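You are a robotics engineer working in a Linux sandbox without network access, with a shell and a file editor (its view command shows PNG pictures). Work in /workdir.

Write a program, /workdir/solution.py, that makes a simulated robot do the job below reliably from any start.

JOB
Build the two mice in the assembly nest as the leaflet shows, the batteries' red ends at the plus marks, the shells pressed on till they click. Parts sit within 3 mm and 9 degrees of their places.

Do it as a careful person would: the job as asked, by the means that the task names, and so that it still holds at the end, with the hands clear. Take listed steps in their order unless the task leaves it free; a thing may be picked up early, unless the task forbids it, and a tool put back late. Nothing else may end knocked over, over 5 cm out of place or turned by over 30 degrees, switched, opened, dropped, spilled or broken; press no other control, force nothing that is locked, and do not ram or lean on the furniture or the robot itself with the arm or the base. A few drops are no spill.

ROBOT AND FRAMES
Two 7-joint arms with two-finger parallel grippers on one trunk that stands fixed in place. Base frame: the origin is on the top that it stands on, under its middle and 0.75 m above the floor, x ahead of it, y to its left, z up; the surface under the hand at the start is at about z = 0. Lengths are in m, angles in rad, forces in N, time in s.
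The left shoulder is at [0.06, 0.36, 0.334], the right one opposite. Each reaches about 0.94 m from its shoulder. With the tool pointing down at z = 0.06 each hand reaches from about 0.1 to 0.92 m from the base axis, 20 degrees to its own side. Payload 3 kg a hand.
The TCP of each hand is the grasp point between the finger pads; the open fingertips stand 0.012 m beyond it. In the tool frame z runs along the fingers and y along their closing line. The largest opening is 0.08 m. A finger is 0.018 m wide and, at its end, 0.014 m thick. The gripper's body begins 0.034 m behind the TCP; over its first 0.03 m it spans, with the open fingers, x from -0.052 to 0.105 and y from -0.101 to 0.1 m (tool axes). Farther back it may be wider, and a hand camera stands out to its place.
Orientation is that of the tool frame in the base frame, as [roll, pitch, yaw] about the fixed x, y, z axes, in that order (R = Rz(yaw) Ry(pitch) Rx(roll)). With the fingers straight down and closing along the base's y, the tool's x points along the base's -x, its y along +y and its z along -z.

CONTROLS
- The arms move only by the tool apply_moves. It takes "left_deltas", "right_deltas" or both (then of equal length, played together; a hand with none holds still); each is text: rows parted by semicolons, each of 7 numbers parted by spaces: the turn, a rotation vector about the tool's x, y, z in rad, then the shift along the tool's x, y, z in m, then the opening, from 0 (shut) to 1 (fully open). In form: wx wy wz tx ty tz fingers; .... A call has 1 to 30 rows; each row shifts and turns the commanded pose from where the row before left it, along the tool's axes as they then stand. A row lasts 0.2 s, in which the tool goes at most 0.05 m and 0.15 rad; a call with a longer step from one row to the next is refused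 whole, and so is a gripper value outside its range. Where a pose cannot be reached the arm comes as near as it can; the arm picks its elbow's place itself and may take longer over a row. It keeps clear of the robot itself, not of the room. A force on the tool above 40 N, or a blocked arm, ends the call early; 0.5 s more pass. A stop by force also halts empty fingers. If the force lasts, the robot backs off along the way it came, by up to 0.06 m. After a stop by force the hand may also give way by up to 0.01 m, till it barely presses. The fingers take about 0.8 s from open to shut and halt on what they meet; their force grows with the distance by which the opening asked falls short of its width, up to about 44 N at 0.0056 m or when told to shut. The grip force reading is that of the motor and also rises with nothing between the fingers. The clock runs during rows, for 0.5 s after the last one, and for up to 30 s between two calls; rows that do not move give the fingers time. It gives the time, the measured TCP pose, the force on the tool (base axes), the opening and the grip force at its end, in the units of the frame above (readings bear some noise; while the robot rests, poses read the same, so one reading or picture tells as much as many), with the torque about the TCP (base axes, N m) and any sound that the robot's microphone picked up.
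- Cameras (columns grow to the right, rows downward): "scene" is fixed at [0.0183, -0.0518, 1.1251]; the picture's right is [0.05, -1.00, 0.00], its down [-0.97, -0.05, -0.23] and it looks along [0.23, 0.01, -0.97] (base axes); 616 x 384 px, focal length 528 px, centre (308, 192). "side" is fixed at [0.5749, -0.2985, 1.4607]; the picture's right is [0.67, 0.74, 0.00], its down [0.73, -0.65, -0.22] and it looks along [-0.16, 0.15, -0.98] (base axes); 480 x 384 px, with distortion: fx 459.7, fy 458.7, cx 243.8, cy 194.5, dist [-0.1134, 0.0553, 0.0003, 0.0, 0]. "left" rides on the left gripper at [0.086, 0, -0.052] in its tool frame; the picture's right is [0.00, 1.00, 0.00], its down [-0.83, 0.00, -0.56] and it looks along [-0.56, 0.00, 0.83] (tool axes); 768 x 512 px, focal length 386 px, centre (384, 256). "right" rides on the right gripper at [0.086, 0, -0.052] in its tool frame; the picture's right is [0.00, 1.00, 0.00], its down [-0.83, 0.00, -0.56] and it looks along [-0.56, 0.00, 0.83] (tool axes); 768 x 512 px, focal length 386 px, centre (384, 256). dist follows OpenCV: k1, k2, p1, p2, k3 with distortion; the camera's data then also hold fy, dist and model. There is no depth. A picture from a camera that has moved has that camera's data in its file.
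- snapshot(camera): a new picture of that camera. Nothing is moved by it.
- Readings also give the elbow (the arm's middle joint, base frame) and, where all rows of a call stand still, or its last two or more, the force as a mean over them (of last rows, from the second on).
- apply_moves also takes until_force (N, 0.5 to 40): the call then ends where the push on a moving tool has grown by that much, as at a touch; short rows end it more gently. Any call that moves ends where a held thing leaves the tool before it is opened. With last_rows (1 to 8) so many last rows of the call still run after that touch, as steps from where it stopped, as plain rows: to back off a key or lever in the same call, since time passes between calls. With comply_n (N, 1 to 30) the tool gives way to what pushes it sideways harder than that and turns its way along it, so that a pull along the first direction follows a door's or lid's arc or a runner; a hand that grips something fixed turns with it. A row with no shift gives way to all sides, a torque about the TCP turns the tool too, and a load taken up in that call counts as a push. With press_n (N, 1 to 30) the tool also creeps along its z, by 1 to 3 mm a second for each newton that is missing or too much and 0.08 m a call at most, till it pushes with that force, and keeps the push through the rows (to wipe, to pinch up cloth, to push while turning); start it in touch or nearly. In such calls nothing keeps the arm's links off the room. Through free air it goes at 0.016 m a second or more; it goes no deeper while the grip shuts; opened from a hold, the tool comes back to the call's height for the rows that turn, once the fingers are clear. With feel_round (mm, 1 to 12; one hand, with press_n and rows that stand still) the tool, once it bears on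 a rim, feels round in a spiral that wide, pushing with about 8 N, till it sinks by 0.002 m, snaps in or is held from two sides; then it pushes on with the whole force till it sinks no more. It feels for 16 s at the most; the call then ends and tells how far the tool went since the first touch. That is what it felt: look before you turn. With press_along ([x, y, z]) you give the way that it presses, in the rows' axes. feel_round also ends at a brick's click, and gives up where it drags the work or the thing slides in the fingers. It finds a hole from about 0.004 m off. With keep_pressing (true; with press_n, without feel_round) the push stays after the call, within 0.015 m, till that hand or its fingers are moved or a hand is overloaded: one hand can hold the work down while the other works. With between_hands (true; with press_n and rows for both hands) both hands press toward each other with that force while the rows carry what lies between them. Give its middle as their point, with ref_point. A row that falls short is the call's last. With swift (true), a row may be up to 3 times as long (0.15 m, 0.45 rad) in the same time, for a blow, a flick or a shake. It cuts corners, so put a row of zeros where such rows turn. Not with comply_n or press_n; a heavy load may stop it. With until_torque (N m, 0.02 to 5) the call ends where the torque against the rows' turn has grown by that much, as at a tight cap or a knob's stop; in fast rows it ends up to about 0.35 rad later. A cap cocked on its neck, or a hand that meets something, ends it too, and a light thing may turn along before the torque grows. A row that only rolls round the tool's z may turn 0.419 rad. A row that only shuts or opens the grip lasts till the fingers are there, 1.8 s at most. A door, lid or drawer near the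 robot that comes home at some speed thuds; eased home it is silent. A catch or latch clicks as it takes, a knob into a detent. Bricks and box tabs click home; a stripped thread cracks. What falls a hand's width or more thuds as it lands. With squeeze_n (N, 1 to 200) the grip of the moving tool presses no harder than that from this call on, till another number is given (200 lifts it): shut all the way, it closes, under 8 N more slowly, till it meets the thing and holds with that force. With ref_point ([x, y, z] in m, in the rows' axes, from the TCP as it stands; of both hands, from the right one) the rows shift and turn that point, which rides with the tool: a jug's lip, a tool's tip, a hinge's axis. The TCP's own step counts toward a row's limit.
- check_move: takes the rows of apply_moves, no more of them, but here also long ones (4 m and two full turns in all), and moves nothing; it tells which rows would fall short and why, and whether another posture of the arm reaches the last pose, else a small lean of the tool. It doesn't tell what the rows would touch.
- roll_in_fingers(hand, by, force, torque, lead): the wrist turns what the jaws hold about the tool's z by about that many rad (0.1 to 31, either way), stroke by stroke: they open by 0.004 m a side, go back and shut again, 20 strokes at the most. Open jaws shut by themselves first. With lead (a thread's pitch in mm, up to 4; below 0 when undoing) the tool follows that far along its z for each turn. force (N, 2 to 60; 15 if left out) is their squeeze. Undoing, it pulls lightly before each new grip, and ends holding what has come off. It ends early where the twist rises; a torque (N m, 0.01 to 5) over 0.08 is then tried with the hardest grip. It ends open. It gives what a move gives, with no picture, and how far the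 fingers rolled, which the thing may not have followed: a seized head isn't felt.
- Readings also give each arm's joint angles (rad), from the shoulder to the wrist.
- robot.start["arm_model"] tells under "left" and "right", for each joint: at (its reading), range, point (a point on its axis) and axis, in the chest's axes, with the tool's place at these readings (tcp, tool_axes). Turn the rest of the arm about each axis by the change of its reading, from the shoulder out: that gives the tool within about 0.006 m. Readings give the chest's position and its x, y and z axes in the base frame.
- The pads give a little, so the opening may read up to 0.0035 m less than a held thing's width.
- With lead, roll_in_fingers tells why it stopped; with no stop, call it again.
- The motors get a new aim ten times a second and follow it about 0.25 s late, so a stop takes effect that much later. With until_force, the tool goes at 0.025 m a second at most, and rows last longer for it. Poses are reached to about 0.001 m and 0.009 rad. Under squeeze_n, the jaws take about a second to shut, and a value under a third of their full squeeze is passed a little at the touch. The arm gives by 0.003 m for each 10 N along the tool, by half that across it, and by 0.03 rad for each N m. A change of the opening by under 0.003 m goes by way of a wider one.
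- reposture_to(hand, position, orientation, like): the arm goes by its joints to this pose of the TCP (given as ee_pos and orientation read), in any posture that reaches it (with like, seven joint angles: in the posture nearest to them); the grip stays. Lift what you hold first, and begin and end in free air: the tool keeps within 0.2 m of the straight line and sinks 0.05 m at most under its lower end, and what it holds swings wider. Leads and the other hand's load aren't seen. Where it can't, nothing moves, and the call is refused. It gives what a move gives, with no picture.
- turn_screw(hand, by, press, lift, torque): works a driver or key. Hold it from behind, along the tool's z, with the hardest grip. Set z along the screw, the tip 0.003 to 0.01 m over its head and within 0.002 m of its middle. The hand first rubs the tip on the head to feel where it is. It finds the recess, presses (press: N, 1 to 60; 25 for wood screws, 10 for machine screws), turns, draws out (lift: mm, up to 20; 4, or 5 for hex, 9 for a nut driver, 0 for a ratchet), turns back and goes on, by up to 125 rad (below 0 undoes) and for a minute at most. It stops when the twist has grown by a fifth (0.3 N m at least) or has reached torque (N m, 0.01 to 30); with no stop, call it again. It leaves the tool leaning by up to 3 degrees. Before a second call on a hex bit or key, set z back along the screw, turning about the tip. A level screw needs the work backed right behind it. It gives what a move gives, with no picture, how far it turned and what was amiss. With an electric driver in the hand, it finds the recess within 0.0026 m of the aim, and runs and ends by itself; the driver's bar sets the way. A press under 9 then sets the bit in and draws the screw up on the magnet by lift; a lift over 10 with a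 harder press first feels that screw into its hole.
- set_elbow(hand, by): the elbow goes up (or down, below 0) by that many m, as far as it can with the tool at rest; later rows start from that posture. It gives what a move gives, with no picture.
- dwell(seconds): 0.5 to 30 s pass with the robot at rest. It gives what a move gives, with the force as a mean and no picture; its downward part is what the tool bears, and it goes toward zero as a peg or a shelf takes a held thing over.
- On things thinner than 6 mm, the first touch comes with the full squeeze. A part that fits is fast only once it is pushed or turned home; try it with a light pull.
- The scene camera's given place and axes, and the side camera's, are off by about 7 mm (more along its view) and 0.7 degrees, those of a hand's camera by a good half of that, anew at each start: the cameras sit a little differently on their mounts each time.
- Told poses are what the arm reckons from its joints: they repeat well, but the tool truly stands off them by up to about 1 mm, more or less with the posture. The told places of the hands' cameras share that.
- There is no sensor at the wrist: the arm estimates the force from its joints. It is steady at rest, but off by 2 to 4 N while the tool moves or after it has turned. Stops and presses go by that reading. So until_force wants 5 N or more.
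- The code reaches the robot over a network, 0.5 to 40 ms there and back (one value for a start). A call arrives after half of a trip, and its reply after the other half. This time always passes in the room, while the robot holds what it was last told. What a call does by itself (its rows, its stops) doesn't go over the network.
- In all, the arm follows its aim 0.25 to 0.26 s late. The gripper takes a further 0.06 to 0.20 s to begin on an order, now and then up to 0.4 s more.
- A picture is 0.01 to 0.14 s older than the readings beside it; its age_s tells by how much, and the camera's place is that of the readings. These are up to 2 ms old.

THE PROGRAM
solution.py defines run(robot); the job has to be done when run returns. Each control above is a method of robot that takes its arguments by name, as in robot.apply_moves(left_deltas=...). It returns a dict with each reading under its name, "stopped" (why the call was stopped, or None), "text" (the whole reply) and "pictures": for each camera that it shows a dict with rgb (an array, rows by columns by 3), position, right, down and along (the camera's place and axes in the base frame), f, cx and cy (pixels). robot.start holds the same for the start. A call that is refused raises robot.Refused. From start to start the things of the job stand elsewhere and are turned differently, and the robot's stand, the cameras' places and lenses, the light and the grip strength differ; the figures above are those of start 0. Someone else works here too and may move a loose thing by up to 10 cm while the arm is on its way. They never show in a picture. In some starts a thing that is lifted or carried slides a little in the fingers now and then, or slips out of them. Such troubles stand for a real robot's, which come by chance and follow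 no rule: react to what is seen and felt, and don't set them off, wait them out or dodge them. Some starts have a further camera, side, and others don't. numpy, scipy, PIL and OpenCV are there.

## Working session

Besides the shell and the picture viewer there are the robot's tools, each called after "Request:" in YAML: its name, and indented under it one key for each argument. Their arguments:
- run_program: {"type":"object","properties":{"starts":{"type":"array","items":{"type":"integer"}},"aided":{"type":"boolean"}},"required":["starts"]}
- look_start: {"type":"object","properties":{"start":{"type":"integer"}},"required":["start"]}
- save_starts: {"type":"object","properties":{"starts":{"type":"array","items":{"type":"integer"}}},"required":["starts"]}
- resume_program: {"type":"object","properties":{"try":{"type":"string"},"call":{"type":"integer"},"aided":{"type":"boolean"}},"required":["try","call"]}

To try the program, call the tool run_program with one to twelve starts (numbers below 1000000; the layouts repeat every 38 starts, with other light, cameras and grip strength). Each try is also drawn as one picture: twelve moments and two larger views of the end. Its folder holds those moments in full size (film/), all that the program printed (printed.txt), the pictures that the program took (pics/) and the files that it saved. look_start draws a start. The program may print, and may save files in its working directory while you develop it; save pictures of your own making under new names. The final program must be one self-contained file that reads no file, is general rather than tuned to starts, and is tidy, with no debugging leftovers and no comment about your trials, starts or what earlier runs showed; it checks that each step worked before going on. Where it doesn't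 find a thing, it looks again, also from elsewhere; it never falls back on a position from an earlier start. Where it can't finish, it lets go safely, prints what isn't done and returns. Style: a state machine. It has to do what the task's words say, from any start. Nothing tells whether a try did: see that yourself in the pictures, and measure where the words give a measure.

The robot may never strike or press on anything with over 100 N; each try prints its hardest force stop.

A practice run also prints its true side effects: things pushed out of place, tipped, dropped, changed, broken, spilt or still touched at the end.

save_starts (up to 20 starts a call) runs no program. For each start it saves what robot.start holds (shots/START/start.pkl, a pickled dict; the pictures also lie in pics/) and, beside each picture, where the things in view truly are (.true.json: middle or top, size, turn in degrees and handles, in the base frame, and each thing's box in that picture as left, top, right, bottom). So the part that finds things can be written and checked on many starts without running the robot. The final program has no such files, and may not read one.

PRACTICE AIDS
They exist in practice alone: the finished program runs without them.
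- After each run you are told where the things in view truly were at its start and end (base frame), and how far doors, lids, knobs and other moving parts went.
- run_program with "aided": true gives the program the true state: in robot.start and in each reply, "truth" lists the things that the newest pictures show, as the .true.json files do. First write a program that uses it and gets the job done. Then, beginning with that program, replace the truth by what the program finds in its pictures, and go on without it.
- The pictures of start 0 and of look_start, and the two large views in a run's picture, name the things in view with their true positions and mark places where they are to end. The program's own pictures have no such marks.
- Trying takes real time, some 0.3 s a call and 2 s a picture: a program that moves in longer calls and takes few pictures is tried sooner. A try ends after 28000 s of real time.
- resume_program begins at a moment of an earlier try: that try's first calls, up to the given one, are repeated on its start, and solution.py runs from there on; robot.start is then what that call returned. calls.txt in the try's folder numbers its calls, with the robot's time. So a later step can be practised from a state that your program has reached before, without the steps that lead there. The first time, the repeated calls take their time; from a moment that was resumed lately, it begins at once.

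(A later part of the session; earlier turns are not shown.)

```bash
cd /workdir/dev/src; cat a_geometry.py b_models.py
```

```text
import functools
import itertools
from dataclasses import dataclass, field

import cv2
import numpy as np
from scipy import ndimage
from scipy.spatial import ConvexHull
from scipy.spatial.transform import Rotation

MM = 1e-3
DEG = np.pi / 180


# ---------------------------------------------------------------- poses (4 x 4 matrices)

def shift(x=0.0, y=0.0, z=0.0):
    pose = np.eye(4)
    pose[:3, 3] = x, y, z
    return pose


def turn(axis, degrees):
    pose = np.eye(4)
    pose[:3, :3] = Rotation.from_euler(axis, degrees, degrees=True).as_matrix()
    return pose


def pose_of(step):
    """The pose for a shift and a rotation vector (six numbers)."""
    pose = shift(*step[:3])
    pose[:3, :3] = Rotation.from_rotvec(step[3:]).as_matrix()
    return pose


def step_of(pose):
    return np.r_[pose[:3, 3], Rotation.from_matrix(pose[:3, :3]).as_rotvec()]


def inverse(pose):
    return np.linalg.inv(pose)


def apply(pose, points):
    """Points of any shape moved by one pose, or a list of points moved by each of many poses."""
    if pose.ndim == 2:
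        return (points.reshape(-1, 3) @ pose[:3, :3].T + pose[:3, 3]).reshape(points.shape)
    return points @ np.swapaxes(pose[..., :3, :3], -1, -2) + pose[..., None, :3, 3]


def about(point, motion):
    return shift(*point) @ motion @ shift(*-point)


def gap(a, b):
    """Distance and angle between two poses."""
    step = step_of(inverse(a) @ b)
    return np.linalg.norm(step[:3]), np.linalg.norm(step[3:])


def heading(pose):
    return np.arctan2(pose[1, 0], pose[0, 0]) / DEG


def lean(pose):
    return np.arccos(np.clip(pose[2, 2], -1, 1))


def dot(a, b):
    return (a * b).sum(-1)


def unit(vectors):
    return vectors / (np.linalg.norm(vectors, axis=-1, keepdims=True) + 1e-12)


# ---------------------------------------------------------------- meshes (drawn in mm)

PAINTS = {  # colours in proportion to the table's
    "table": (1.0, 1.0, 1.0), "white": (1.55, 1.56, 1.72), "blue": (0.58, 0.92, 1.62),
    "green": (0.32, 0.66, 0.45), "red": (1.6, 0.5, 0.44), "lens": (0.68, 0.3, 0.3),
    "black": (0.42, 0.44, 0.49), "hole": (0.3, 0.31, 0.35), "cream": (1.6, 1.6, 1.55),
    "gold": (1.2, 1.05, 0.72), "steel": (1.35, 1.35, 1.38), "plate": (1.2, 1.25, 1.34),
    "slate": (0.58, 0.62, 0.72), "tyre": (1.15, 1.17, 1.27), "cell": (0.41, 0.68, 1.44),
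    "rubber": (0.7, 0.72, 0.78), "finger": (2.2, 2.3, 2.5), "paper": (1.9, 1.9, 1.85),
}
PAINT_NAMES = list(PAINTS)
PAINT_COLOURS = np.array(list(PAINTS.values()))


def loft(rings, paint, closed=True):
    """A skin over rings of equal length, which run anticlockwise about the way the skin grows.

    Closed rings get two caps. A list of paints names one for each band; the caps take the outer two.
    """
    rings = np.array(rings, float)
    count, size = rings.shape[:2]
    paints = [paint] * (count - 1) if isinstance(paint, str) else paint
    faces, colours = [], []
    for band in range(count - 1):
        for i in range(size if closed else size - 1):
            a, b = band * size + i, band * size + (i + 1) % size
            faces += [(a, b, b + size), (a, b + size, a + size)]
            colours += [paints[band]] * 2
    if closed:
        last = (count - 1) * size
        for i in range(1, size - 1):
            faces += [(0, i + 1, i), (last, last + i, last + i + 1)]
            colours += [paints[0], paints[-1]]
    return [(rings.reshape(-1, 3), np.array(faces), colours)]


def level(outline, z):
    return np.c_[outline, np.full(len(outline), z)]


def oblong(x, y, length, width):
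    return np.array([(-1, -1), (1, -1), (1, 1), (-1, 1)]) * (length / 2, width / 2) + (x, y)


def circle(x, y, radius, sides=16):
    angles = np.arange(sides) * 2 * np.pi / sides
    return np.c_[x + radius * np.cos(angles), y + radius * np.sin(angles)]


def prism(outline, bottom, top, paint):
    return loft([level(outline, bottom), level(outline, top)], paint)


def box(x, y, length, width, bottom, top, paint):
    return prism(oblong(x, y, length, width), bottom, top, paint)


def lathe(x, y, profile, paint, sides=16):
    """A body of revolution about an upright axis, from (radius, height) pairs."""
    return loft([level(circle(x, y, radius, sides), z) for radius, z in profile], paint)


def moved(solids, pose):
    return [(apply(pose, points), faces, paints) for points, faces, paints in solids]


class Mesh:
    """Painted triangles (in m) and the edges between them."""

    def __init__(self, solids):
        starts = np.cumsum([0] + [len(points) for points, _, _ in solids])
        self.points = np.vstack([points for points, _, _ in solids]) * MM
        self.faces = np.vstack([faces + start for (_, faces, _), start in zip(solids, starts)])
        self.paint = np.array([PAINT_NAMES.index(name) for _, _, paints in solids for name in paints])
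        a, b, c = self.points[self.faces.T]
        self.normals = unit(np.cross(b - a, c - a) * 1e6)
        sides = np.sort(self.faces[:, [0, 1, 1, 2, 2, 0]].reshape(-1, 2), axis=1)
        self.edges, first, which = np.unique(sides, axis=0, return_index=True, return_inverse=True)
        second = first.copy()
        second[which.ravel()] = np.arange(len(sides))
        self.flanks = one, other = np.array([first, second]) // 3
        bend = (self.normals[one] * self.normals[other]).sum(1)
        self.crease = (one == other) | (self.paint[one] != self.paint[other]) | (bend < 0.8)
        self.low, self.high = self.points.min(0), self.points.max(0)
        self.centre = (self.low + self.high) / 2
        self.radius = np.linalg.norm(self.high - self.low) / 2
        self.solids = np.split(self.points, starts[1:-1])

    def hulls(self):
        """The planes that bound each solid."""
        return [np.unique(ConvexHull(points).equations.round(6), axis=0) for points in self.solids]


@dataclass(eq=False)
class Thing:
    kind: str
    mesh: Mesh
    pose: np.ndarray
    score: float = 0.0      # how well the pictures last showed it

    @property
    def centre(self):
        return apply(self.pose, self.mesh.centre)
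# ---------------------------------------------------------------- the things of the job
# Each is drawn standing on z = 0 (round ones about their middle), with x toward the mouse's wheel end.

LENGTH, BREADTH, TAPER = 53.15, 28.65, 0.041    # the half sizes of a mouse's outline, and how it narrows


def mouse_outline(inset):
    angles = (np.arange(48) + 0.5) * np.pi / 24
    ring = np.c_[np.cos(angles), np.sin(angles)]
    ring /= (np.abs(ring) ** 3).sum(1, keepdims=True) ** (1 / 3)
    return ring * (LENGTH - inset, BREADTH - inset) * np.c_[np.ones(48), 1 - TAPER * ring[:, 0]]


def fork(x, y, bottom, notch, paint):
    solids = box(x, y, 10, 3.4, bottom, notch, paint)
    for side in (-1, 1):
        solids += loft([level(oblong(x + side * (10 - wide) / 2, y, wide, 3.4), notch + up)
                        for wide, up in ((3.25, 0), (3.25, 2), (1.5, 4))], paint)
    return solids


def base_mesh(paint):
    solids = loft([level(mouse_outline(inset), z) for inset, z in ((1.4, 0), (0, 5.7), (0.1, 6), (3, 6), (3, 8))], paint)
    solids += loft([level(oblong(-35, 0, *size), z) for size, z in (
        ((10.9, 18.4), 8), ((10.9, 18.4), 15), ((5.15, 12.65), 15), ((5.15, 12.65), 8.1))], [paint, paint, "hole"])
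    solids += box(31.4, 0, 2.9, 23.8, 8, 10.3, paint) + lathe(8, 0, [(4, 8), (4, 9.15)], "lens")
    solids += box(-14, 9.05, 2.1, 4.8, 8, 8.1, "hole")
    for side in (-1, 1):
        solids += lathe(6, side * 11.5, [(3.5, 8), (3.5, 10.5), (1.6, 10.5), (1.6, 13.9), (0.6, 16)], paint, 10)
        solids += box(-16, side * 23.85, 6, 0.6, 8, 16.2, paint)
        for end in (-1, 1):
            solids += loft([level(oblong(-16 + end * (7.1 + cut), side * 16.5, 2.9 - 2 * cut, 3), z)
                            for cut, z in ((0, 8), (0, 12.4), (0.85, 14.4))], paint)
    return Mesh(solids)


def board_mesh():
    solids = box(0, 0, 40.8, 35.7, 0, 1.4, "green") + box(-12, 0, 10.8, 9.9, 1.4, 4.2, "black")
    for side in (-1, 1):
        solids += box(12.9, side * 14.45, 12.5, 5.6, 1.4, 7.6, "black")
        solids += box(15.2, side * 14.45, 1.6, 2.9, 7.6, 8.8, "cream")
        solids += fork(7.95, side * 5.6, 1.4, 13, "cream")
        for pad in range(3):
            solids += box(-5.75 + 4 * pad, side * 12.6, 1.65, 3.3, 1.4, 2.2, "gold")
    return Mesh(solids)


def wheel_mesh():
    solids = lathe(0, 0, [(9, -3.4), (10.7, -2.3), (10.7, 2.3), (9, 3.4)], "tyre", 24)
    for ends in ((-8.55, -3.4), (3.4, 8.55)):
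        solids += lathe(0, 0, [(1.6, z) for z in ends], "cream", 10)
    return Mesh(moved(solids, turn("x", 90)))


def battery_mesh():
    """Its red end points along -y."""
    profile = [(4.4, -21.5), (4.95, -20.9), (4.95, 9.4), (4.95, 20.6), (4.4, 21.2), (1.8, 21.2), (1.8, 22.2)]
    return Mesh(moved(lathe(0, 0, profile, ["plate", "cell", "red", "plate", "plate", "plate"], 20), turn("x", 90)))


def receiver_mesh():
    def ring(inset, z):
        x, y = 3.76 - inset, 7.8 - inset
        half = np.array([(x, 0.7 - y), (x, y - 0.7), (x - 0.7, y), (0.7 - x, y)])
        return level(np.vstack([half, -half]), z)
    cap = loft([ring(0.5, 11.4), ring(0, 12), ring(0, 17.6), ring(0.5, 18.2)], "black")
    return Mesh(cap + box(0, 0, 4.4, 11.9, 0, 11.4, "steel"))


def shell_mesh(paint, end):
    """The button shell (end 1) or the battery cover (end -1), drawn about the middle of the whole mouse."""
    def height(x, y):
        u = x / LENGTH
        out = (abs(u) ** 3 + np.abs(y / BREADTH / (1 - TAPER * u)) ** 3) ** (1 / 3)
        return 7 + (23.4 - 2.35 * u - 4.9 * u * u) * np.maximum(1 - out ** 2.29, 0) ** 0.369

    def section(x, scale=1.0):
        half = np.array([1, 1, 0.993, 0.972, 0.935, 0.88, 0.8, 0.69, 0.55, 0.38, 0.2])
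        y = end * np.r_[half, 0, -half[::-1]] * BREADTH * (1 - TAPER * x / LENGTH) * (1 - abs(x / LENGTH) ** 3) ** (1 / 3)
        z = np.r_[0, 7, height(x, y[2:-2]), 7, 0]
        return np.c_[np.full(len(y), x), y * scale, z * scale]

    cut = 1.7 if end > 0 else 0.5
    places = cut + (end * LENGTH - cut) * np.array([0, .15, .3, .43, .55, .66, .75, .83, .89, .935, .968, .988, .998, .99999])
    rings = [section(x, 0.95) for x in places[8::-2]] + [section(x) for x in places]
    solids = loft(rings, ["hole"] * 4 + [paint] * 14, closed=False)
    if end > 0:
        slot = [(x, np.array([y, 0, -y])) for x, y in zip((16.1, 18.2, 25, 31.5, 38.3, 40.4), (0.75, *[4.47] * 4, 0.75))]
        solids += loft([np.c_[np.full(3, x), y, height(x, y) + 0.15] for x, y in slot], "hole", closed=False)
    return Mesh(solids)


def nest_mesh():
    solids = loft([level(oblong(0, 0, 159.8 - cut, 229.6 - cut), z) for cut, z in ((0, 0), (0, 7), (2, 8))], "plate")
    for y in (-55, 55):
        solids += box(0, y, 91.8, 31.7, 8, 19.6, "black")
        for x, out in itertools.product((45.8, -45.6), (-1, 1)):
            solids += lathe(x, y + out * (25 if x > 0 else 26.5), [(3.9, 8), (3.9, 24.6), (1.8, 27.8)], "cream", 10)
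    return Mesh(solids)


def holder_mesh():
    return Mesh(box(0, 0, 80, 170, 0, 11.8, "slate") + fork(0, 5.3, 11.8, 24.1, "hole") + fork(0, -5.3, 11.8, 24.1, "hole"))


def leaflet_mesh():
    """A card that leans away from the robot, on a prop."""
    top = level(oblong(38, 0, 1, 420), 265)
    return Mesh(loft([level(oblong(-96, 0, 1, 420), 0), top], "paper")
                + loft([level(oblong(1, 0, 191, 420), 0), top + (1.5, 0, 0)], "table"))


def plinth_mesh():
    def outline(side, rear):
        return np.vstack([np.roll(circle(0, 0, 72), 2, axis=0)[:5], [(5, side), (-rear, 0.7 * side), (-rear, -0.7 * side), (5, -side)]])
    return Mesh(prism(outline(98, 155), 0, 18, "white") + prism(outline(74, 135), 0, 100, "white")
                + lathe(0, 0, [(70, 100), (60, 150), (60, 330)], "white", 12))


def post_mesh():
    return Mesh(lathe(0, 0, [(56, 0), (56, 75)], "black", 12) + box(-25, 0, 200, 62, 70, 108, "black")
                + lathe(0, 0, [(26, 100), (26, 400)], "black", 8) + lathe(0, 0, [(26, 400), (26, 1200)], "black", 8))


@functools.lru_cache(maxsize=64)
def fingers_mesh(opening):
    """Both fingers in the tool's frame, for an opening in mm."""
    edge = np.array([(8.65, -5.35), (8.55, 8.5), (7.75, 10.6), (5, 12)])
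    edge = np.vstack([edge * (-1, 1), edge[::-1]])
    finger = loft([np.c_[edge[:, 0], np.full(8, y), edge[:, 1]] for y in (-0.1, 9.45, 14.35)], ["rubber", "finger"])
    finger += loft([level(oblong(0, y, wide, 7.7), z)
                    for y, wide, z in ((21.05, 21.1, -45), (21.05, 21.1, -22.35), (12, 17.2, -5.35))], "finger")
    finger = moved(finger, shift(y=opening / 2))
    return Mesh(finger + moved(finger, turn("z", 180)))
```

```bash
cd /workdir/dev/src; cat c_vision.py
```

```text
# ---------------------------------------------------------------- pictures and model fitting

TONES = np.array([(0.3, 0.59, 0.11), (-0.36, -0.7, 1.06), (0.9, -0.76, -0.14)], np.float32)  # brightness, two hues
SHADOW = 0.78   # the table's brightness close to a thing
FAINT = 0.16    # the least step in tone that makes an edge


def tone(rgb):
    """Brightness and hue, each in units of its usual scatter."""
    tones = rgb @ TONES.T
    light, hue = tones[..., :1], tones[..., 1:]
    hue = hue / (np.hypot(hue[..., :1], hue[..., 1:]) + 0.5 * (light + 0.2))
    return np.concatenate([np.log(light + 0.1) / 0.3, hue / 0.17], axis=-1)


class View:
    """A white-balanced picture, the pose of its camera, and the fingers that stand in it."""

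    def __init__(self, rgb, lens, pose, fingers):
        self.rgb, self.pose, self.fingers = rgb, pose, fingers
        self.focal, self.middle = lens[0], np.array(lens[1:]) - 0.5
        self._evidence = {}

    def evidence(self, paint):
        """For each pixel, the chance that it shows this paint rather than a clearly different one."""
        if paint not in self._evidence:
            tones = tone(PAINT_COLOURS)
            rivals = [0] + [k for k in map(PAINT_NAMES.index, ("black", "white", "blue")) if np.linalg.norm(tones[k] - tones[paint]) > 1.3]
            self._evidence[paint] = self._nearness(paint) / (sum(map(self._nearness, [paint] + rivals)) + 0.03)
        return self._evidence[paint]

    def _tones(self):
        return cv2.split(tone(self.rgb))

    def _nearness(self, paint):
        spread = 1 + sum((plane - float(value)) ** 2 for plane, value in zip(self._tones, tone(PAINT_COLOURS[paint]))) / 4
        return 1 / (spread * spread * spread)

    def covered(self, scene):
        """The pixels that these meshes cover, and the picture's border."""
        mask = np.pad(np.zeros(np.array(self.rgb.shape[:2]) - 2, np.uint8), 1, constant_values=1)
        for mesh, pose in scene:
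            for points in mesh.solids:
                local = apply(inverse(self.pose) @ pose, points)
                if local[:, 2].max() > 0.02:
                    local[:, 2] = np.maximum(local[:, 2], 0.02)
                    cv2.fillConvexPoly(mask, cv2.convexHull(self.pixels(local).round().astype(np.int32)), 1)
        return cv2.dilate(mask, np.ones((3, 3))) > 0

    def pixels(self, local):
        return self.middle + self.focal * local[..., :2] / np.maximum(local[..., 2:], 1e-3)

    def project(self, points):
        return self.pixels(apply(inverse(self.pose), points))

    def inside(self, pixels, border=3):
        limit = np.array(self.rgb.shape[1::-1]) - 1 - border
        return ((pixels > border) & (pixels < limit)).all(-1)

    def rays(self, pixels):
        return np.c_[(pixels - self.middle) / self.focal, np.ones(len(pixels))]

    def on_level(self, pixels, z):
        """Where the rays through these pixels meet the level z."""
        rays = self.rays(pixels) @ self.pose[:3, :3].T
        return self.pose[:3, 3] + rays * (z - self.pose[2, 3]) / np.minimum(rays[:, 2:], -1e-3)

    def cast(self, pixels, scene):
        """Depth, shaded colour, paint and scene index of what each pixel should show (index -1: the table)."""
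        count = len(pixels)
        depth, owner = np.full(count, np.inf), np.full(count, -1)
        colour, paint = np.full((count, 3), SHADOW), np.zeros(count, int)
        u, v = pixels.astype(np.float32).T
        rays = self.rays(pixels)
        for index, (mesh, pose) in enumerate(scene):
            relative = inverse(self.pose) @ pose
            local = apply(relative, mesh.points)
            normals = mesh.normals @ relative[:3, :3].T
            offset = (normals * local[mesh.faces[:, 0]]).sum(1)
            corners = self.pixels(local)[mesh.faces]
            low, high = corners.min(1).astype(np.float32), corners.max(1).astype(np.float32)
            faces = np.flatnonzero((offset < 0) & (local[mesh.faces, 2].min(1) > 0.01)
                                   & (high > pixels.min(0, initial=1e9)).all(1) & (low < pixels.max(0, initial=-1e9)).all(1))
            if not len(faces):
                continue
            low, high = low[faces], high[faces]
            near = np.flatnonzero(((pixels > low.min(0)) & (pixels < high.max(0))).all(1))
            nu, nv = u[near, None], v[near, None]
            ray, face = np.nonzero((nu >= low[:, 0]) & (nu <= high[:, 0]) & (nv >= low[:, 1]) & (nv <= high[:, 1]))
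            ray, face = near[ray], faces[face]
            spokes = corners[face] - pixels[ray, None]
            ahead = np.roll(spokes, -1, axis=1)
            hit = (spokes[..., 0] * ahead[..., 1] <= spokes[..., 1] * ahead[..., 0]).all(1)
            ray, face = ray[hit], face[hit]
            z = offset[face] / np.minimum((normals[face] * rays[ray]).sum(1), -1e-9)
            order = np.argsort(-z)
            order = order[z[order] < depth[ray[order]]]
            ray, face = ray[order], face[order]
            depth[ray], owner[ray], paint[ray] = z[order], index, mesh.paint[face]
            upward = mesh.normals[face] @ pose[2, :3]
            colour[ray] = PAINT_COLOURS[mesh.paint[face]] * (0.66 + 0.34 * upward)[:, None]
        return depth, colour, paint, owner


def sample(image, pixels):
    """Bilinear samples at an array of pixels of any shape."""
    flat = pixels.reshape(-1, 2).astype(np.float32)
    grid = np.pad(flat, ((0, 512 - len(flat) % 512), (0, 0))).reshape(-1, 512, 2)
    values = cv2.remap(image, grid, None, cv2.INTER_LINEAR, borderMode=cv2.BORDER_REPLICATE)
    return values.reshape(-1, *image.shape[2:])[:len(flat)].reshape(pixels.shape[:-1] + image.shape[2:])


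def contrast(a, b):
    """The step in brightness and hue from colour a to colour b, in proportion to their brightness."""
    return (b - a) @ TONES.T / ((a + b) @ TONES[:1].T / 2 + 0.2)


class Edges:
    """Points on a mesh's visible edges, and how well the picture shows each edge at offsets across it."""

    def __init__(self, view, mesh, pose, others, reach):
        relative = inverse(view.pose) @ pose
        local = apply(relative, mesh.points)
        facing = dot(mesh.normals @ relative[:3, :3].T, local[mesh.faces[:, 0]]) < 0
        one, other = facing[mesh.flanks]
        edges = mesh.edges[((one != other) | (mesh.crease & one)) & (local[mesh.edges, 2].min(1) > 0.01)]
        span = np.diff(view.pixels(local)[edges], axis=1)[:, 0]
        length = np.linalg.norm(span, axis=1)
        ends = np.cumsum(length)
        spacing = max(1.5, length.sum() / 900)
        along = np.arange(spacing / 2, length.sum(), spacing)
        which = np.searchsorted(ends, along)
        share = 1 - (ends[which] - along) / length[which]
        spots = (local[edges[which]] * np.c_[1 - share, share][..., None]).sum(1)
        inside = view.inside(view.pixels(spots))
        spots, across = spots[inside], unit(span[which[inside]][:, ::-1] * (1, -1))
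        keep, step, doubt = self._expect(view, spots, across, [(mesh, pose)] + others)
        spots, across, step = spots[keep], across[keep], step[keep]
        self.pixels, self.points = view.pixels(spots), apply(view.pose, spots)
        self.worth = np.minimum(np.linalg.norm(step, axis=1), 0.5) * spacing
        flat = across * view.focal / spots[:, 2:]
        self.slopes = np.c_[flat, -dot(flat, spots[:, :2]) / spots[:, 2]] @ view.pose[:3, :3].T  # pixels across per metre
        self.offsets, self.strength = self._scan(view, across, step, doubt[keep], reach)

    @staticmethod
    def _expect(view, spots, across, scene):
        """Which spots are in sight, the step in tone across each, and how much a reversed step should count."""
        probes = view.pixels(spots) + np.array([0, -0.9, 0.9])[:, None, None] * across
        depth, colour, paint, owner = (values.reshape(3, len(spots), *values.shape[1:])
                                       for values in view.cast(probes.reshape(-1, 2), scene))
        step, doubt = contrast(colour[1], colour[2]), np.where(paint[1] == paint[2], 0.6, 0.15)
        faint = np.linalg.norm(step, axis=1) < FAINT
        step[faint], doubt[faint] = (FAINT, 0, 0), 1
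        outline = (owner[1] != owner[2]) | (np.abs(np.minimum(depth[1], 9) - np.minimum(depth[2], 9)) > 3 * MM)
        own = ((owner[1:] == 0) & (paint[1:] > 0)).any(0)
        return (depth[0] > spots[:, 2] - 0.4 * MM) & own & (outline | ~faint), step, doubt

    def _scan(self, view, across, step, doubt, reach):
        """Cameras blur hue more than brightness, so steps in hue are taken over a longer stretch."""
        offsets = np.arange(-reach - 3, reach + 3.1, 0.5)
        lines = self.pixels[:, None] + offsets[:, None] * across[:, None]
        sideways = 0.7 * across[:, None, ::-1] * (1, -1)
        profile = (sample(view.rgb, lines + sideways) + sample(view.rgb, lines - sideways)) / 2 @ TONES.T
        at = {k: profile[:, 5 + k:len(offsets) - 5 + k] for k in range(-5, 6)}
        seen = (at[5] + at[3] - at[-3] - at[-5]) * 0.55
        seen[..., 0] = (at[2] + at[1] - at[-1] - at[-2])[..., 0] * 0.6
        score = dot(seen, unit(step)[:, None])
        trust = np.where(score > 0, 1, doubt[:, None]) * np.abs(score / (np.linalg.norm(seen, axis=-1) + 1e-6)) ** 3
        before, here, after = np.abs([score[:, :-2], score[:, 1:-1], score[:, 2:]])
        peak = (here > before) & (here >= after)
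        size = here / (at[0][:, 1:-1, 0] + 0.2) / (0.45 * np.linalg.norm(step, axis=1)[:, None])
        return (offsets[6:-6] + peak * 0.25 * (before - after) / np.minimum(before + after - 2 * here, -1e-9),
                peak * trust[:, 1:-1] * np.minimum(size, 1) ** 2)


def nearest_edges(offsets, strength, moved_by, width):
    """For edge points moved by so many pixels: the way to the best edge in the picture, and its weight."""
    errors = offsets - moved_by[:, None]
    weights = strength / (1 + (errors / width) ** 2) ** 2
    best = np.arange(len(errors)), weights.argmax(1)
    return errors[best], weights[best]


def best_step(rows, strength, worth, stiffness, drift, reach):
    """The step that lays most edge points on edges, out of many random ones; rows turn a step into pixels."""
    width = max(reach / 5, 0.8)
    shifts = np.arange(-int(4 * width), int(4 * width) + 1)
    soft = ndimage.grey_dilation(np.log(strength + 1e-6), structure=-np.log(1 + (shifts[None] / 2 / width) ** 2), mode="nearest")
    soft = np.pad(np.exp(soft) * worth[:, None] * width / 8, ((0, 0), (1, 1))).astype(np.float32)
    scatter = np.linalg.cholesky(np.linalg.inv(np.diag(stiffness) + rows.T @ rows / len(rows) / (reach / 2.5) ** 2)).T
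    random, best = np.random.default_rng(0), np.zeros((1, 6))
    for scale in (1, 0.5, 0.3, 0.15):
        steps = np.vstack([best, random.choice(best, 40 * reach) + scale * random.normal(size=(40 * reach, 6)) @ scatter])
        cells = np.clip((steps @ rows.T + reach) * 2 + 1.5, 0, soft.shape[1] - 1).astype(int)
        gain = soft[np.arange(len(rows)), cells].sum(1) - (steps + drift) ** 2 @ stiffness / 2
        best = steps[np.argsort(-gain)[:10]]
    return best[0]


def fit(mesh, pose, views, others, slack, reaches=(8, 3, 2), axes=np.eye(3), home=None):
    """Move a mesh until its edges lie on those in the views; gives its pose and the share of its edges that show.

    slack holds the expected errors of home (the given pose by default): three shifts in mm and three turns
    in degrees about the mesh's middle, along the axes. Each round looks so many pixels to either side.
    """
    home = pose if home is None else home
    stiffness = 1 / (np.array(slack) * np.repeat([MM, DEG], 3)) ** 2
    for reach in reaches:
        found = [Edges(view, mesh, pose, others + view.fingers, reach) for view in views]
        points, slopes, worth, offsets, strength = (np.concatenate([getattr(edges, name) for edges in found])
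                                                    for name in ("points", "slopes", "worth", "offsets", "strength"))
        if len(points) < 10:
            return pose, 0.0
        centre = apply(pose, mesh.centre)
        rows = np.c_[slopes @ axes, np.cross(points - centre, slopes) @ axes]
        drift = np.r_[(centre - apply(home, mesh.centre)) @ axes, step_of(pose @ inverse(home))[3:] @ axes]
        step = best_step(rows, strength, worth, stiffness, drift, reach) if reach > 2 else np.zeros(6)
        for width in np.array([2, 1.4, 1, 1]) * max(reach / 5, 0.8):
            errors, weights = nearest_edges(offsets, strength, rows @ step, width)
            weights *= worth / 4 / width
            normal = np.diag(stiffness) + rows.T @ (rows * weights[:, None])
            step = step + np.linalg.solve(normal, rows.T @ (weights * errors) - stiffness * (drift + step))
        pose = about(centre, pose_of((step.reshape(2, 3) @ axes.T).ravel())) @ pose
    return pose, nearest_edges(offsets, strength, rows @ step, 2.0)[1] @ worth / worth.sum()
```

```bash
cd /workdir/dev/src; cat d_arm.py e_space.py f_rig.py
```

```text
# ---------------------------------------------------------------- arms

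DOWN = np.diag([-1.0, 1.0, -1.0, 1.0])      # the tool pointing down, its camera toward -x
TIP = 12 * MM                               # how far the fingertips stand beyond the TCP
OPEN = 0.08
JOINT_WEIGHTS = np.array([1, 1, 1, 1, 0.7, 0.7, 0.4])
SWIVELS = np.array([0] + [side * angle for angle in (0.1, 0.25, 0.45, 0.7, 0.95, 1.2, 1.5, 1.8, 2.1, 2.4) for side in (-1, 1)])

HAND_BALLS = np.array(  # x, y, z, radius in the tool's frame
    [(0, y, z, 0.028) for y in (-0.078, -0.04, 0, 0.04, 0.078) for z in (-0.058, -0.088)]
    + [(0.092, 0, -0.058, 0.025), (0.055, 0, -0.082, 0.016), (-0.03, 0, -0.066, 0.026)]
    + [(x, y, -0.125, 0.035) for x, y in ((0, -0.07), (0, 0.07), (0.045, -0.045), (0.045, 0.045))]
    + [(0, 0, z, 0.05) for z in (-0.135, -0.19, -0.245)])


def angle_about(axis, start, end):
    """The turn about an axis that brings one vector toward another."""
    return np.arctan2(np.cross(start, end) @ axis, dot(start, end) - (start @ axis) * (end @ axis))


def two_turns(outer, inner, start, end, branch):
    """The turns about two square axes that bring one vector onto another (NaN if none do)."""
    along_outer, along_inner = (end @ outer)[..., None], (start @ inner)[..., None]
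    rest = dot(start, start)[..., None] - along_outer ** 2 - along_inner ** 2
    rest = np.sqrt(np.where(rest > -1e-3, np.abs(rest), np.nan))
    between = along_outer * outer + along_inner * inner + branch * rest * np.cross(outer, inner)
    return angle_about(outer, between, end), angle_about(inner, start, between)


class Arm:
    """One arm's kinematics, its shape as balls, and what was last read of it."""

    def __init__(self, name, model, chest):
        self.name = name
        self.zero, self.limits = np.array(model["at"]), np.array(model["range"])
        self.anchors = apply(chest, np.array(model["point"]))
        self.axes = unit(np.array(model["axis"]) @ chest[:3, :3].T)
        self.cross = np.cross(np.eye(3), self.axes[:, None])
        tool = shift(*model["tcp"])
        tool[:3, :3] = Rotation.from_matrix(np.transpose(model["tool_axes"])).as_matrix()
        self.tool_at_zero = chest @ tool
        self.shoulder = self.anchors[0]
        self._shape()
        self.pose = self.aim = self.joints = self.width = self.force = None
        self.opening = OPEN
        self.mount = self.tint = None
        self.load = self.grip = None        # the thing held, and its pose in the tool's frame

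    def _shape(self):
        shoulder, _, upper, elbow, wrist = self.anchors[:5]
        fore = wrist - self.axes[4] * (self.axes[4] @ (wrist - elbow))
        balls = [(0, shoulder * (1, 1, share), radius) for share, radius in ((0.1, 0.08), (0.35, 0.065), (0.6, 0.07))]
        balls += [(1, shoulder + side * self.axes[1], 0.065) for side in (-0.062, 0, 0.062)]
        balls += [(1, shoulder + share * (upper - shoulder), 0.068) for share in (0.35, 0.6, 0.8)]
        balls += [(3, elbow + side * self.axes[3], 0.065) for side in (-0.05, 0.05)]
        balls += [(3, fore + share * (wrist - fore), 0.064) for share in (0.1, 0.35)]
        balls += [(4, fore + share * (wrist - fore) + side * self.axes[5], radius) for share, side, radius in (
            (0.55, 0.045, 0.052), (0.78, 0.08, 0.045), (1, 0.07, 0.055), (1, 0, 0.056))]
        balls += [(6, apply(self.tool_at_zero, ball[:3]), ball[3]) for ball in HAND_BALLS]
        self.ball_links, self.ball_centres, self.radii = map(np.array, zip(*balls))

    def spin(self, joint, change):
        """The motion that a change of one joint's angle gives to the rest of the arm."""
        change, cross = change[..., None, None], self.cross[joint]
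        motion = np.zeros(change.shape[:-2] + (4, 4)) + np.eye(4)
        motion[..., :3, :3] += np.sin(change) * cross + (1 - np.cos(change)) * (cross @ cross)
        motion[..., :3, 3] = self.anchors[joint] - motion[..., :3, :3] @ self.anchors[joint]
        return motion

    def links(self, joints):
        spins = (self.spin(joint, change) for joint, change in enumerate(np.moveaxis(joints - self.zero, -1, 0)))
        return np.stack(list(itertools.accumulate(spins, np.matmul)), axis=-3)

    def tool(self, joints):
        return self.links(joints)[..., 6, :, :] @ self.tool_at_zero

    def balls(self, joints):
        links = self.links(joints)[..., self.ball_links, :, :]
        return (links[..., :3, :3] @ self.ball_centres[..., None])[..., 0] + links[..., :3, 3]

    def spare(self, joints):
        """How far each joint is from its nearer limit."""
        return np.minimum(joints - self.limits[:, 0], self.limits[:, 1] - joints)

    def postures(self, poses):
        """Joint angles that reach each pose, one set for each swivel and fold of the wrist, and their strain.

        The strain is infinite where the angles don't exist or come too near a limit.
        """
        shoulder, elbow, wrist = self.anchors[[0, 3, 4]]
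        whole = (poses @ inverse(self.tool_at_zero))[..., None, :, :]
        toward = (shoulder - whole[..., :3, 3])[..., None, :] @ whole[..., :3, :3] - self.anchors[6]
        roll = np.tile(SWIVELS, 2) - angle_about(self.axes[6], wrist - self.anchors[6], toward[..., 0, :])
        whole = whole @ self.spin(6, -roll)
        seen = ((shoulder - whole[..., :3, 3])[..., None, :] @ whole[..., :3, :3])[..., 0, :] - wrist
        upper, lower = shoulder - elbow, wrist - elbow
        cosine = (upper @ upper + lower @ lower - dot(seen, seen)) / 2 / np.linalg.norm(upper) / np.linalg.norm(lower)
        folded = angle_about(self.axes[3], lower, upper)
        bend = folded - np.sign(folded) * np.arccos(np.where(np.abs(cosine) < 1, cosine, np.nan))
        unbent = self.spin(3, -bend)
        unbent = unbent[..., :3, :3] @ shoulder + unbent[..., :3, 3] - wrist
        twist, nod = two_turns(*self.axes[4:6], unit(seen), unit(unbent), np.repeat([1, -1], len(SWIVELS))[:, None])
        rest = (whole @ self.spin(5, -nod) @ self.spin(4, -twist) @ self.spin(3, -bend))[..., :3, :3]
        options, middle = [], self.limits.mean(1)
        for branch in (1, -1):
            pan, tilt = two_turns(*self.axes[:2], self.axes[2], rest @ self.axes[2], branch)
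            left_over = (self.spin(1, -tilt) @ self.spin(0, -pan))[..., :3, :3] @ rest
            swing = angle_about(self.axes[2], self.axes[3], left_over @ self.axes[3])
            joints = self.zero + np.stack([pan, tilt, swing, bend, twist, nod, roll], axis=-1)
            options.append((joints - middle + np.pi) % (2 * np.pi) - np.pi + middle)
        joints = np.array(options)
        spare = self.spare(joints)
        strain = (0.25 * np.abs(joints[..., 2]) + 0.6 * np.abs(joints[..., 4]) + 0.5 * np.abs(np.tile(SWIVELS, 2))
                  + 6 * np.maximum(0.2 - spare, 0).sum(-1) + 2 * np.maximum(1.0 - joints[..., 3], 0))
        strain = np.where(spare.min(-1) > 0.06, strain, np.inf)
        return np.where((strain[0] <= strain[1])[..., None], *joints), strain.min(0)
# ---------------------------------------------------------------- free space and ways through it

BENCH_DEPTH = 0.715     # the wall stands this far ahead
HEADROOM = 0.06         # all that lies on the bench, and the finished mice, stay below this
MARGIN = 0.025          # the room that a travelling arm keeps, where it can

SLAB = Mesh(box(0, 0, 4000, 4000, -2000, 0, "table"))


def clearance(points, radii, things):
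    """The least distance of each set of balls from the things, if it is under the margin."""
    room = np.full(points.shape[:-1], np.inf)
    for thing in things:
        local = apply(inverse(thing.pose), points)
        near = np.maximum(thing.mesh.low - local, local - thing.mesh.high).max(-1) - radii < MARGIN
        if near.any():
            spots = local[near]
            outside = np.min([(spots @ planes[:, :3].T + planes[:, 3]).max(-1) for planes in thing.mesh.hulls], axis=0)
            room[near] = np.minimum(room[near], outside)
    return np.minimum((room - radii).min(-1), MARGIN)


def ball_gap(centres, radii, other_centres, other_radii):
    squares = (dot(centres, centres)[..., None] + dot(other_centres, other_centres)[..., None, :]
               - 2 * centres @ np.swapaxes(other_centres, -1, -2))
    return (np.sqrt(np.abs(squares)) - radii[:, None] - other_radii).min((-1, -2))


def corners(mesh):
    return np.array(list(itertools.product(*zip(mesh.low, mesh.high))))


class Space:
    """The walls, the post and whatever else stands tall, and ways for an arm between them."""

    def __init__(self, arms):
        self.arms = arms
        self.side_wall = Thing("wall", SLAB, shift(y=-0.6) @ turn("x", -90))
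        self.fixed = [Thing("wall", SLAB, shift(x=BENCH_DEPTH) @ turn("y", -90)), self.side_wall, Thing("post", post_mesh(), shift())]
        self.fixed += [Thing("plinth", plinth_mesh(), shift(*arm.shoulder[:2])) for arm in arms]
        self.tall = [Thing("unseen", Mesh(box(600, 0, 300, 3000, 0, 270, "paper")), shift())]
        self.random = np.random.default_rng(1)

    def body_room(self, arm, joints, things=()):
        """The room round an arm's links and hand."""
        other = self.arms[arm is self.arms[0]]
        balls, radii, links = arm.balls(joints).astype(np.float32), arm.radii.astype(np.float32), arm.ball_links
        outer, far, root = links > 1, links > 3, links <= 1
        return np.minimum.reduce([
            clearance(balls[..., outer, :], radii[outer], self.fixed + self.tall + list(things)),
            ball_gap(balls, radii, other.balls(other.joints).astype(np.float32), other.radii.astype(np.float32)) - 0.02,
            ball_gap(balls[..., far, :], radii[far], balls[..., root, :], radii[root])])

    def travel_room(self, arm, joints):
        """The room round an arm, its fingers and its load, which all keep above the things on the bench."""
        points = corners(fingers_mesh(round(arm.width / MM)))
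        if arm.load:
            points = np.vstack([points, apply(arm.grip, corners(arm.load.mesh))])
        points = apply(arm.tool(joints), points)
        floor = [Thing("floor", SLAB, shift(z=HEADROOM - 0.01))]
        return np.minimum(self.body_room(arm, joints, floor), clearance(points, 0.01, self.fixed + self.tall + floor))

    def route(self, arm, goal):
        """The corners of a clear way in joint space to the goal, or None."""
        straight = np.linspace(arm.joints, goal, 4)
        blend = np.maximum(1 - np.abs(np.linspace(0, 3, 55)[:, None] - np.arange(4)), 0)
        ways, spread = straight[None], np.full((4, 7), 0.3) * np.array([0, 1, 1, 0])[:, None]
        for attempt in range(16):
            path = blend @ ways
            room = self.travel_room(arm, path)
            gone = np.cumsum(np.linalg.norm(np.diff(path, axis=1, prepend=path[:, :1]) * JOINT_WEIGHTS, axis=-1), axis=1)
            wanted = np.minimum(room[:, :1] + 0.03 * gone, room[:, -1:] + 0.03 * (gone[:, -1:] - gone))
            short = np.maximum(np.minimum(wanted, 0.7 * MARGIN) - 0.003 - room, 0).sum(1)
            order = np.argsort(gone[:, -1] + 30 * short + (short > 0))
            if short[order[0]] == 0:
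                return ways[order[0], 1:] if attempt else straight[-1:]
            trials = ways[order[:5]].mean(0) + spread * (0.4, 1, 2)[attempt % 3] * self.random.normal(size=(40, 4, 7))
            trials[:, 1:3] = np.clip(trials[:, 1:3], arm.limits[:, 0] + 0.1, arm.limits[:, 1] - 0.1)
            ways = np.concatenate([ways[order[:3]], trials])
        return None
# ---------------------------------------------------------------- the robot's controls

class Setback(Exception):
    """Something didn't go as planned."""


class Rig:
    """The robot, with its readings kept in the arms."""

    def __init__(self, robot):
        self.robot = robot
        start = robot.start
        chest = shift(*start["chest position"])
        chest[:3, :3] = np.transpose(start["chest axes"])
        self.arms = [Arm(name, start["arm_model"][name], chest) for name in ("left", "right")]
        self.space = Space(self.arms)
        self.read(start)
        for arm in self.arms:
            arm.aim = arm.pose
            arm.mount = inverse(arm.pose) @ camera_pose(start["pictures"][arm.name])

    def read(self, reply):
        for arm in self.arms:
            arm.pose = shift(*reply[arm.name + "_ee_pos"])
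            arm.pose[:3, :3] = Rotation.from_euler("xyz", reply[arm.name + "_orientation"]).as_matrix()
            arm.joints = np.array(reply[arm.name + "_joint angles"])
            arm.width, arm.force = reply[arm.name + "_width"], np.array(reply[arm.name + "_force"])
        self.last = reply
        return not reply.get("stopped")

    def play(self, arm, way, **options):
        """Aim at these poses, one a row; true if nothing stopped the arm."""
        for first in range(0, len(way), 30):
            poses = [arm.aim] + way[first:first + 30]
            steps = [step_of(inverse(a) @ b) for a, b in zip(poses, poses[1:])]
            rows = [" ".join(f"{value:.7f}" for value in (*step[3:], *step[:3], arm.opening / OPEN)) for step in steps]
            if not self.read(self.robot.apply_moves(**{arm.name + "_deltas": "; ".join(rows)}, **options)):
                on_line = "on the row's line" in self.last["stopped"]
                arm.aim = nearest_on(poses, arm.pose) if on_line else arm.pose
                return False
            arm.aim = arm.pose if "press_n" in options else poses[-1]
        return True

    def slide(self, arm, *poses, pace=0.02, rest=2, **options):
        """Go straight through these poses, at a pace in m a row."""
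        way = []
        for here, pose in zip((arm.aim, *poses), poses):
            whole = step_of(inverse(here) @ pose)
            count = int(max(np.linalg.norm(whole[:3]) / pace, np.linalg.norm(whole[3:]) / 0.12)) + 1
            way += [here @ pose_of(whole * (k + 1) / count) for k in range(count)]
        return self.play(arm, way + way[-1:] * rest, **options)

    def jaws(self, arm, opening, squeeze=200):
        arm.opening = float(np.clip(opening, 0, OPEN))
        self.play(arm, [arm.aim] * 3, squeeze_n=squeeze)

    def swing(self, arm, joints, pose=None):
        """Go by the joints to a posture, along a clear way and in hops too short to stray from it."""
        way = self.space.route(arm, joints)
        if way is None:
            raise Setback(f"the {arm.name} arm has no clear way")
        hops = []
        for here, corner in zip([arm.joints, *way], way):
            count = int(np.abs((corner - here) * JOINT_WEIGHTS).max() / 0.7) + 1
            hops += list(np.linspace(here, corner, count + 1)[1:])
        for hop in hops:
            aim = pose if pose is not None and hop is hops[-1] else arm.tool(hop)
            angles = Rotation.from_matrix(aim[:3, :3]).as_euler("xyz")
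            try:
                arrived = self.read(self.robot.reposture_to(hand=arm.name, position=aim[:3, 3].tolist(),
                                                            orientation=angles.tolist(), like=hop.tolist()))
            except self.robot.Refused as refusal:
                raise Setback(f"the {arm.name} arm refused: {refusal}") from None
            arm.aim = aim if arrived else arm.pose
            if not arrived:
                raise Setback(f"the {arm.name} arm was stopped: {self.last['stopped']}")

    def postures(self, arm, poses):
        """The cost, joint angles and pose of the free postures that reach any of the poses, best first."""
        joints, strain = arm.postures(np.array(poses))
        which, kind = np.nonzero(np.isfinite(strain))
        joints = joints[which, kind]
        room = self.space.travel_room(arm, joints)
        cost = strain[which, kind] + 40 * (MARGIN - room) + 0.15 * np.abs(joints - arm.joints) @ JOINT_WEIGHTS
        return [(cost[k], joints[k], poses[which[k]]) for k in np.argsort(cost) if room[k] > 0.003]

    def go(self, arm, poses):
        """Go to the handiest of these poses."""
        options = self.postures(arm, poses)
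        if not options:
            raise Setback(f"the {arm.name} arm can't get there")
        self.swing(arm, *options[0][1:])

    def look(self, arm):
        reply = self.robot.snapshot(camera=arm.name)
        picture = reply["pictures"][arm.name]
        rgb = picture["rgb"].astype(np.float32)
        if arm.tint is None:
            arm.tint = unit(np.median(rgb[200:].reshape(-1, 3), axis=0)) * 3 ** 0.5
        rgb /= (arm.tint * np.median(rgb[200::4, ::4])).astype(np.float32)
        fingers = [(fingers_mesh(round(arm.width / MM, 1)), arm.pose)]
        return View(rgb, (picture["f"], picture["cx"], picture["cy"]), arm.pose @ arm.mount, fingers)


def camera_pose(picture):
    pose = shift(*picture["position"])
    pose[:3, :3] = Rotation.from_matrix(np.transpose([picture[key] for key in ("right", "down", "along")])).as_matrix()
    return pose


def nearest_on(way, pose):
    """The pose along a way that lies nearest to a given one."""
    along = [a @ pose_of(share * step_of(inverse(a) @ b)) for a, b in zip(way, way[1:]) for share in np.linspace(0, 1, 21)]
    return min(along, key=lambda other: np.linalg.norm(other[:3, 3] - pose[:3, 3]))
```

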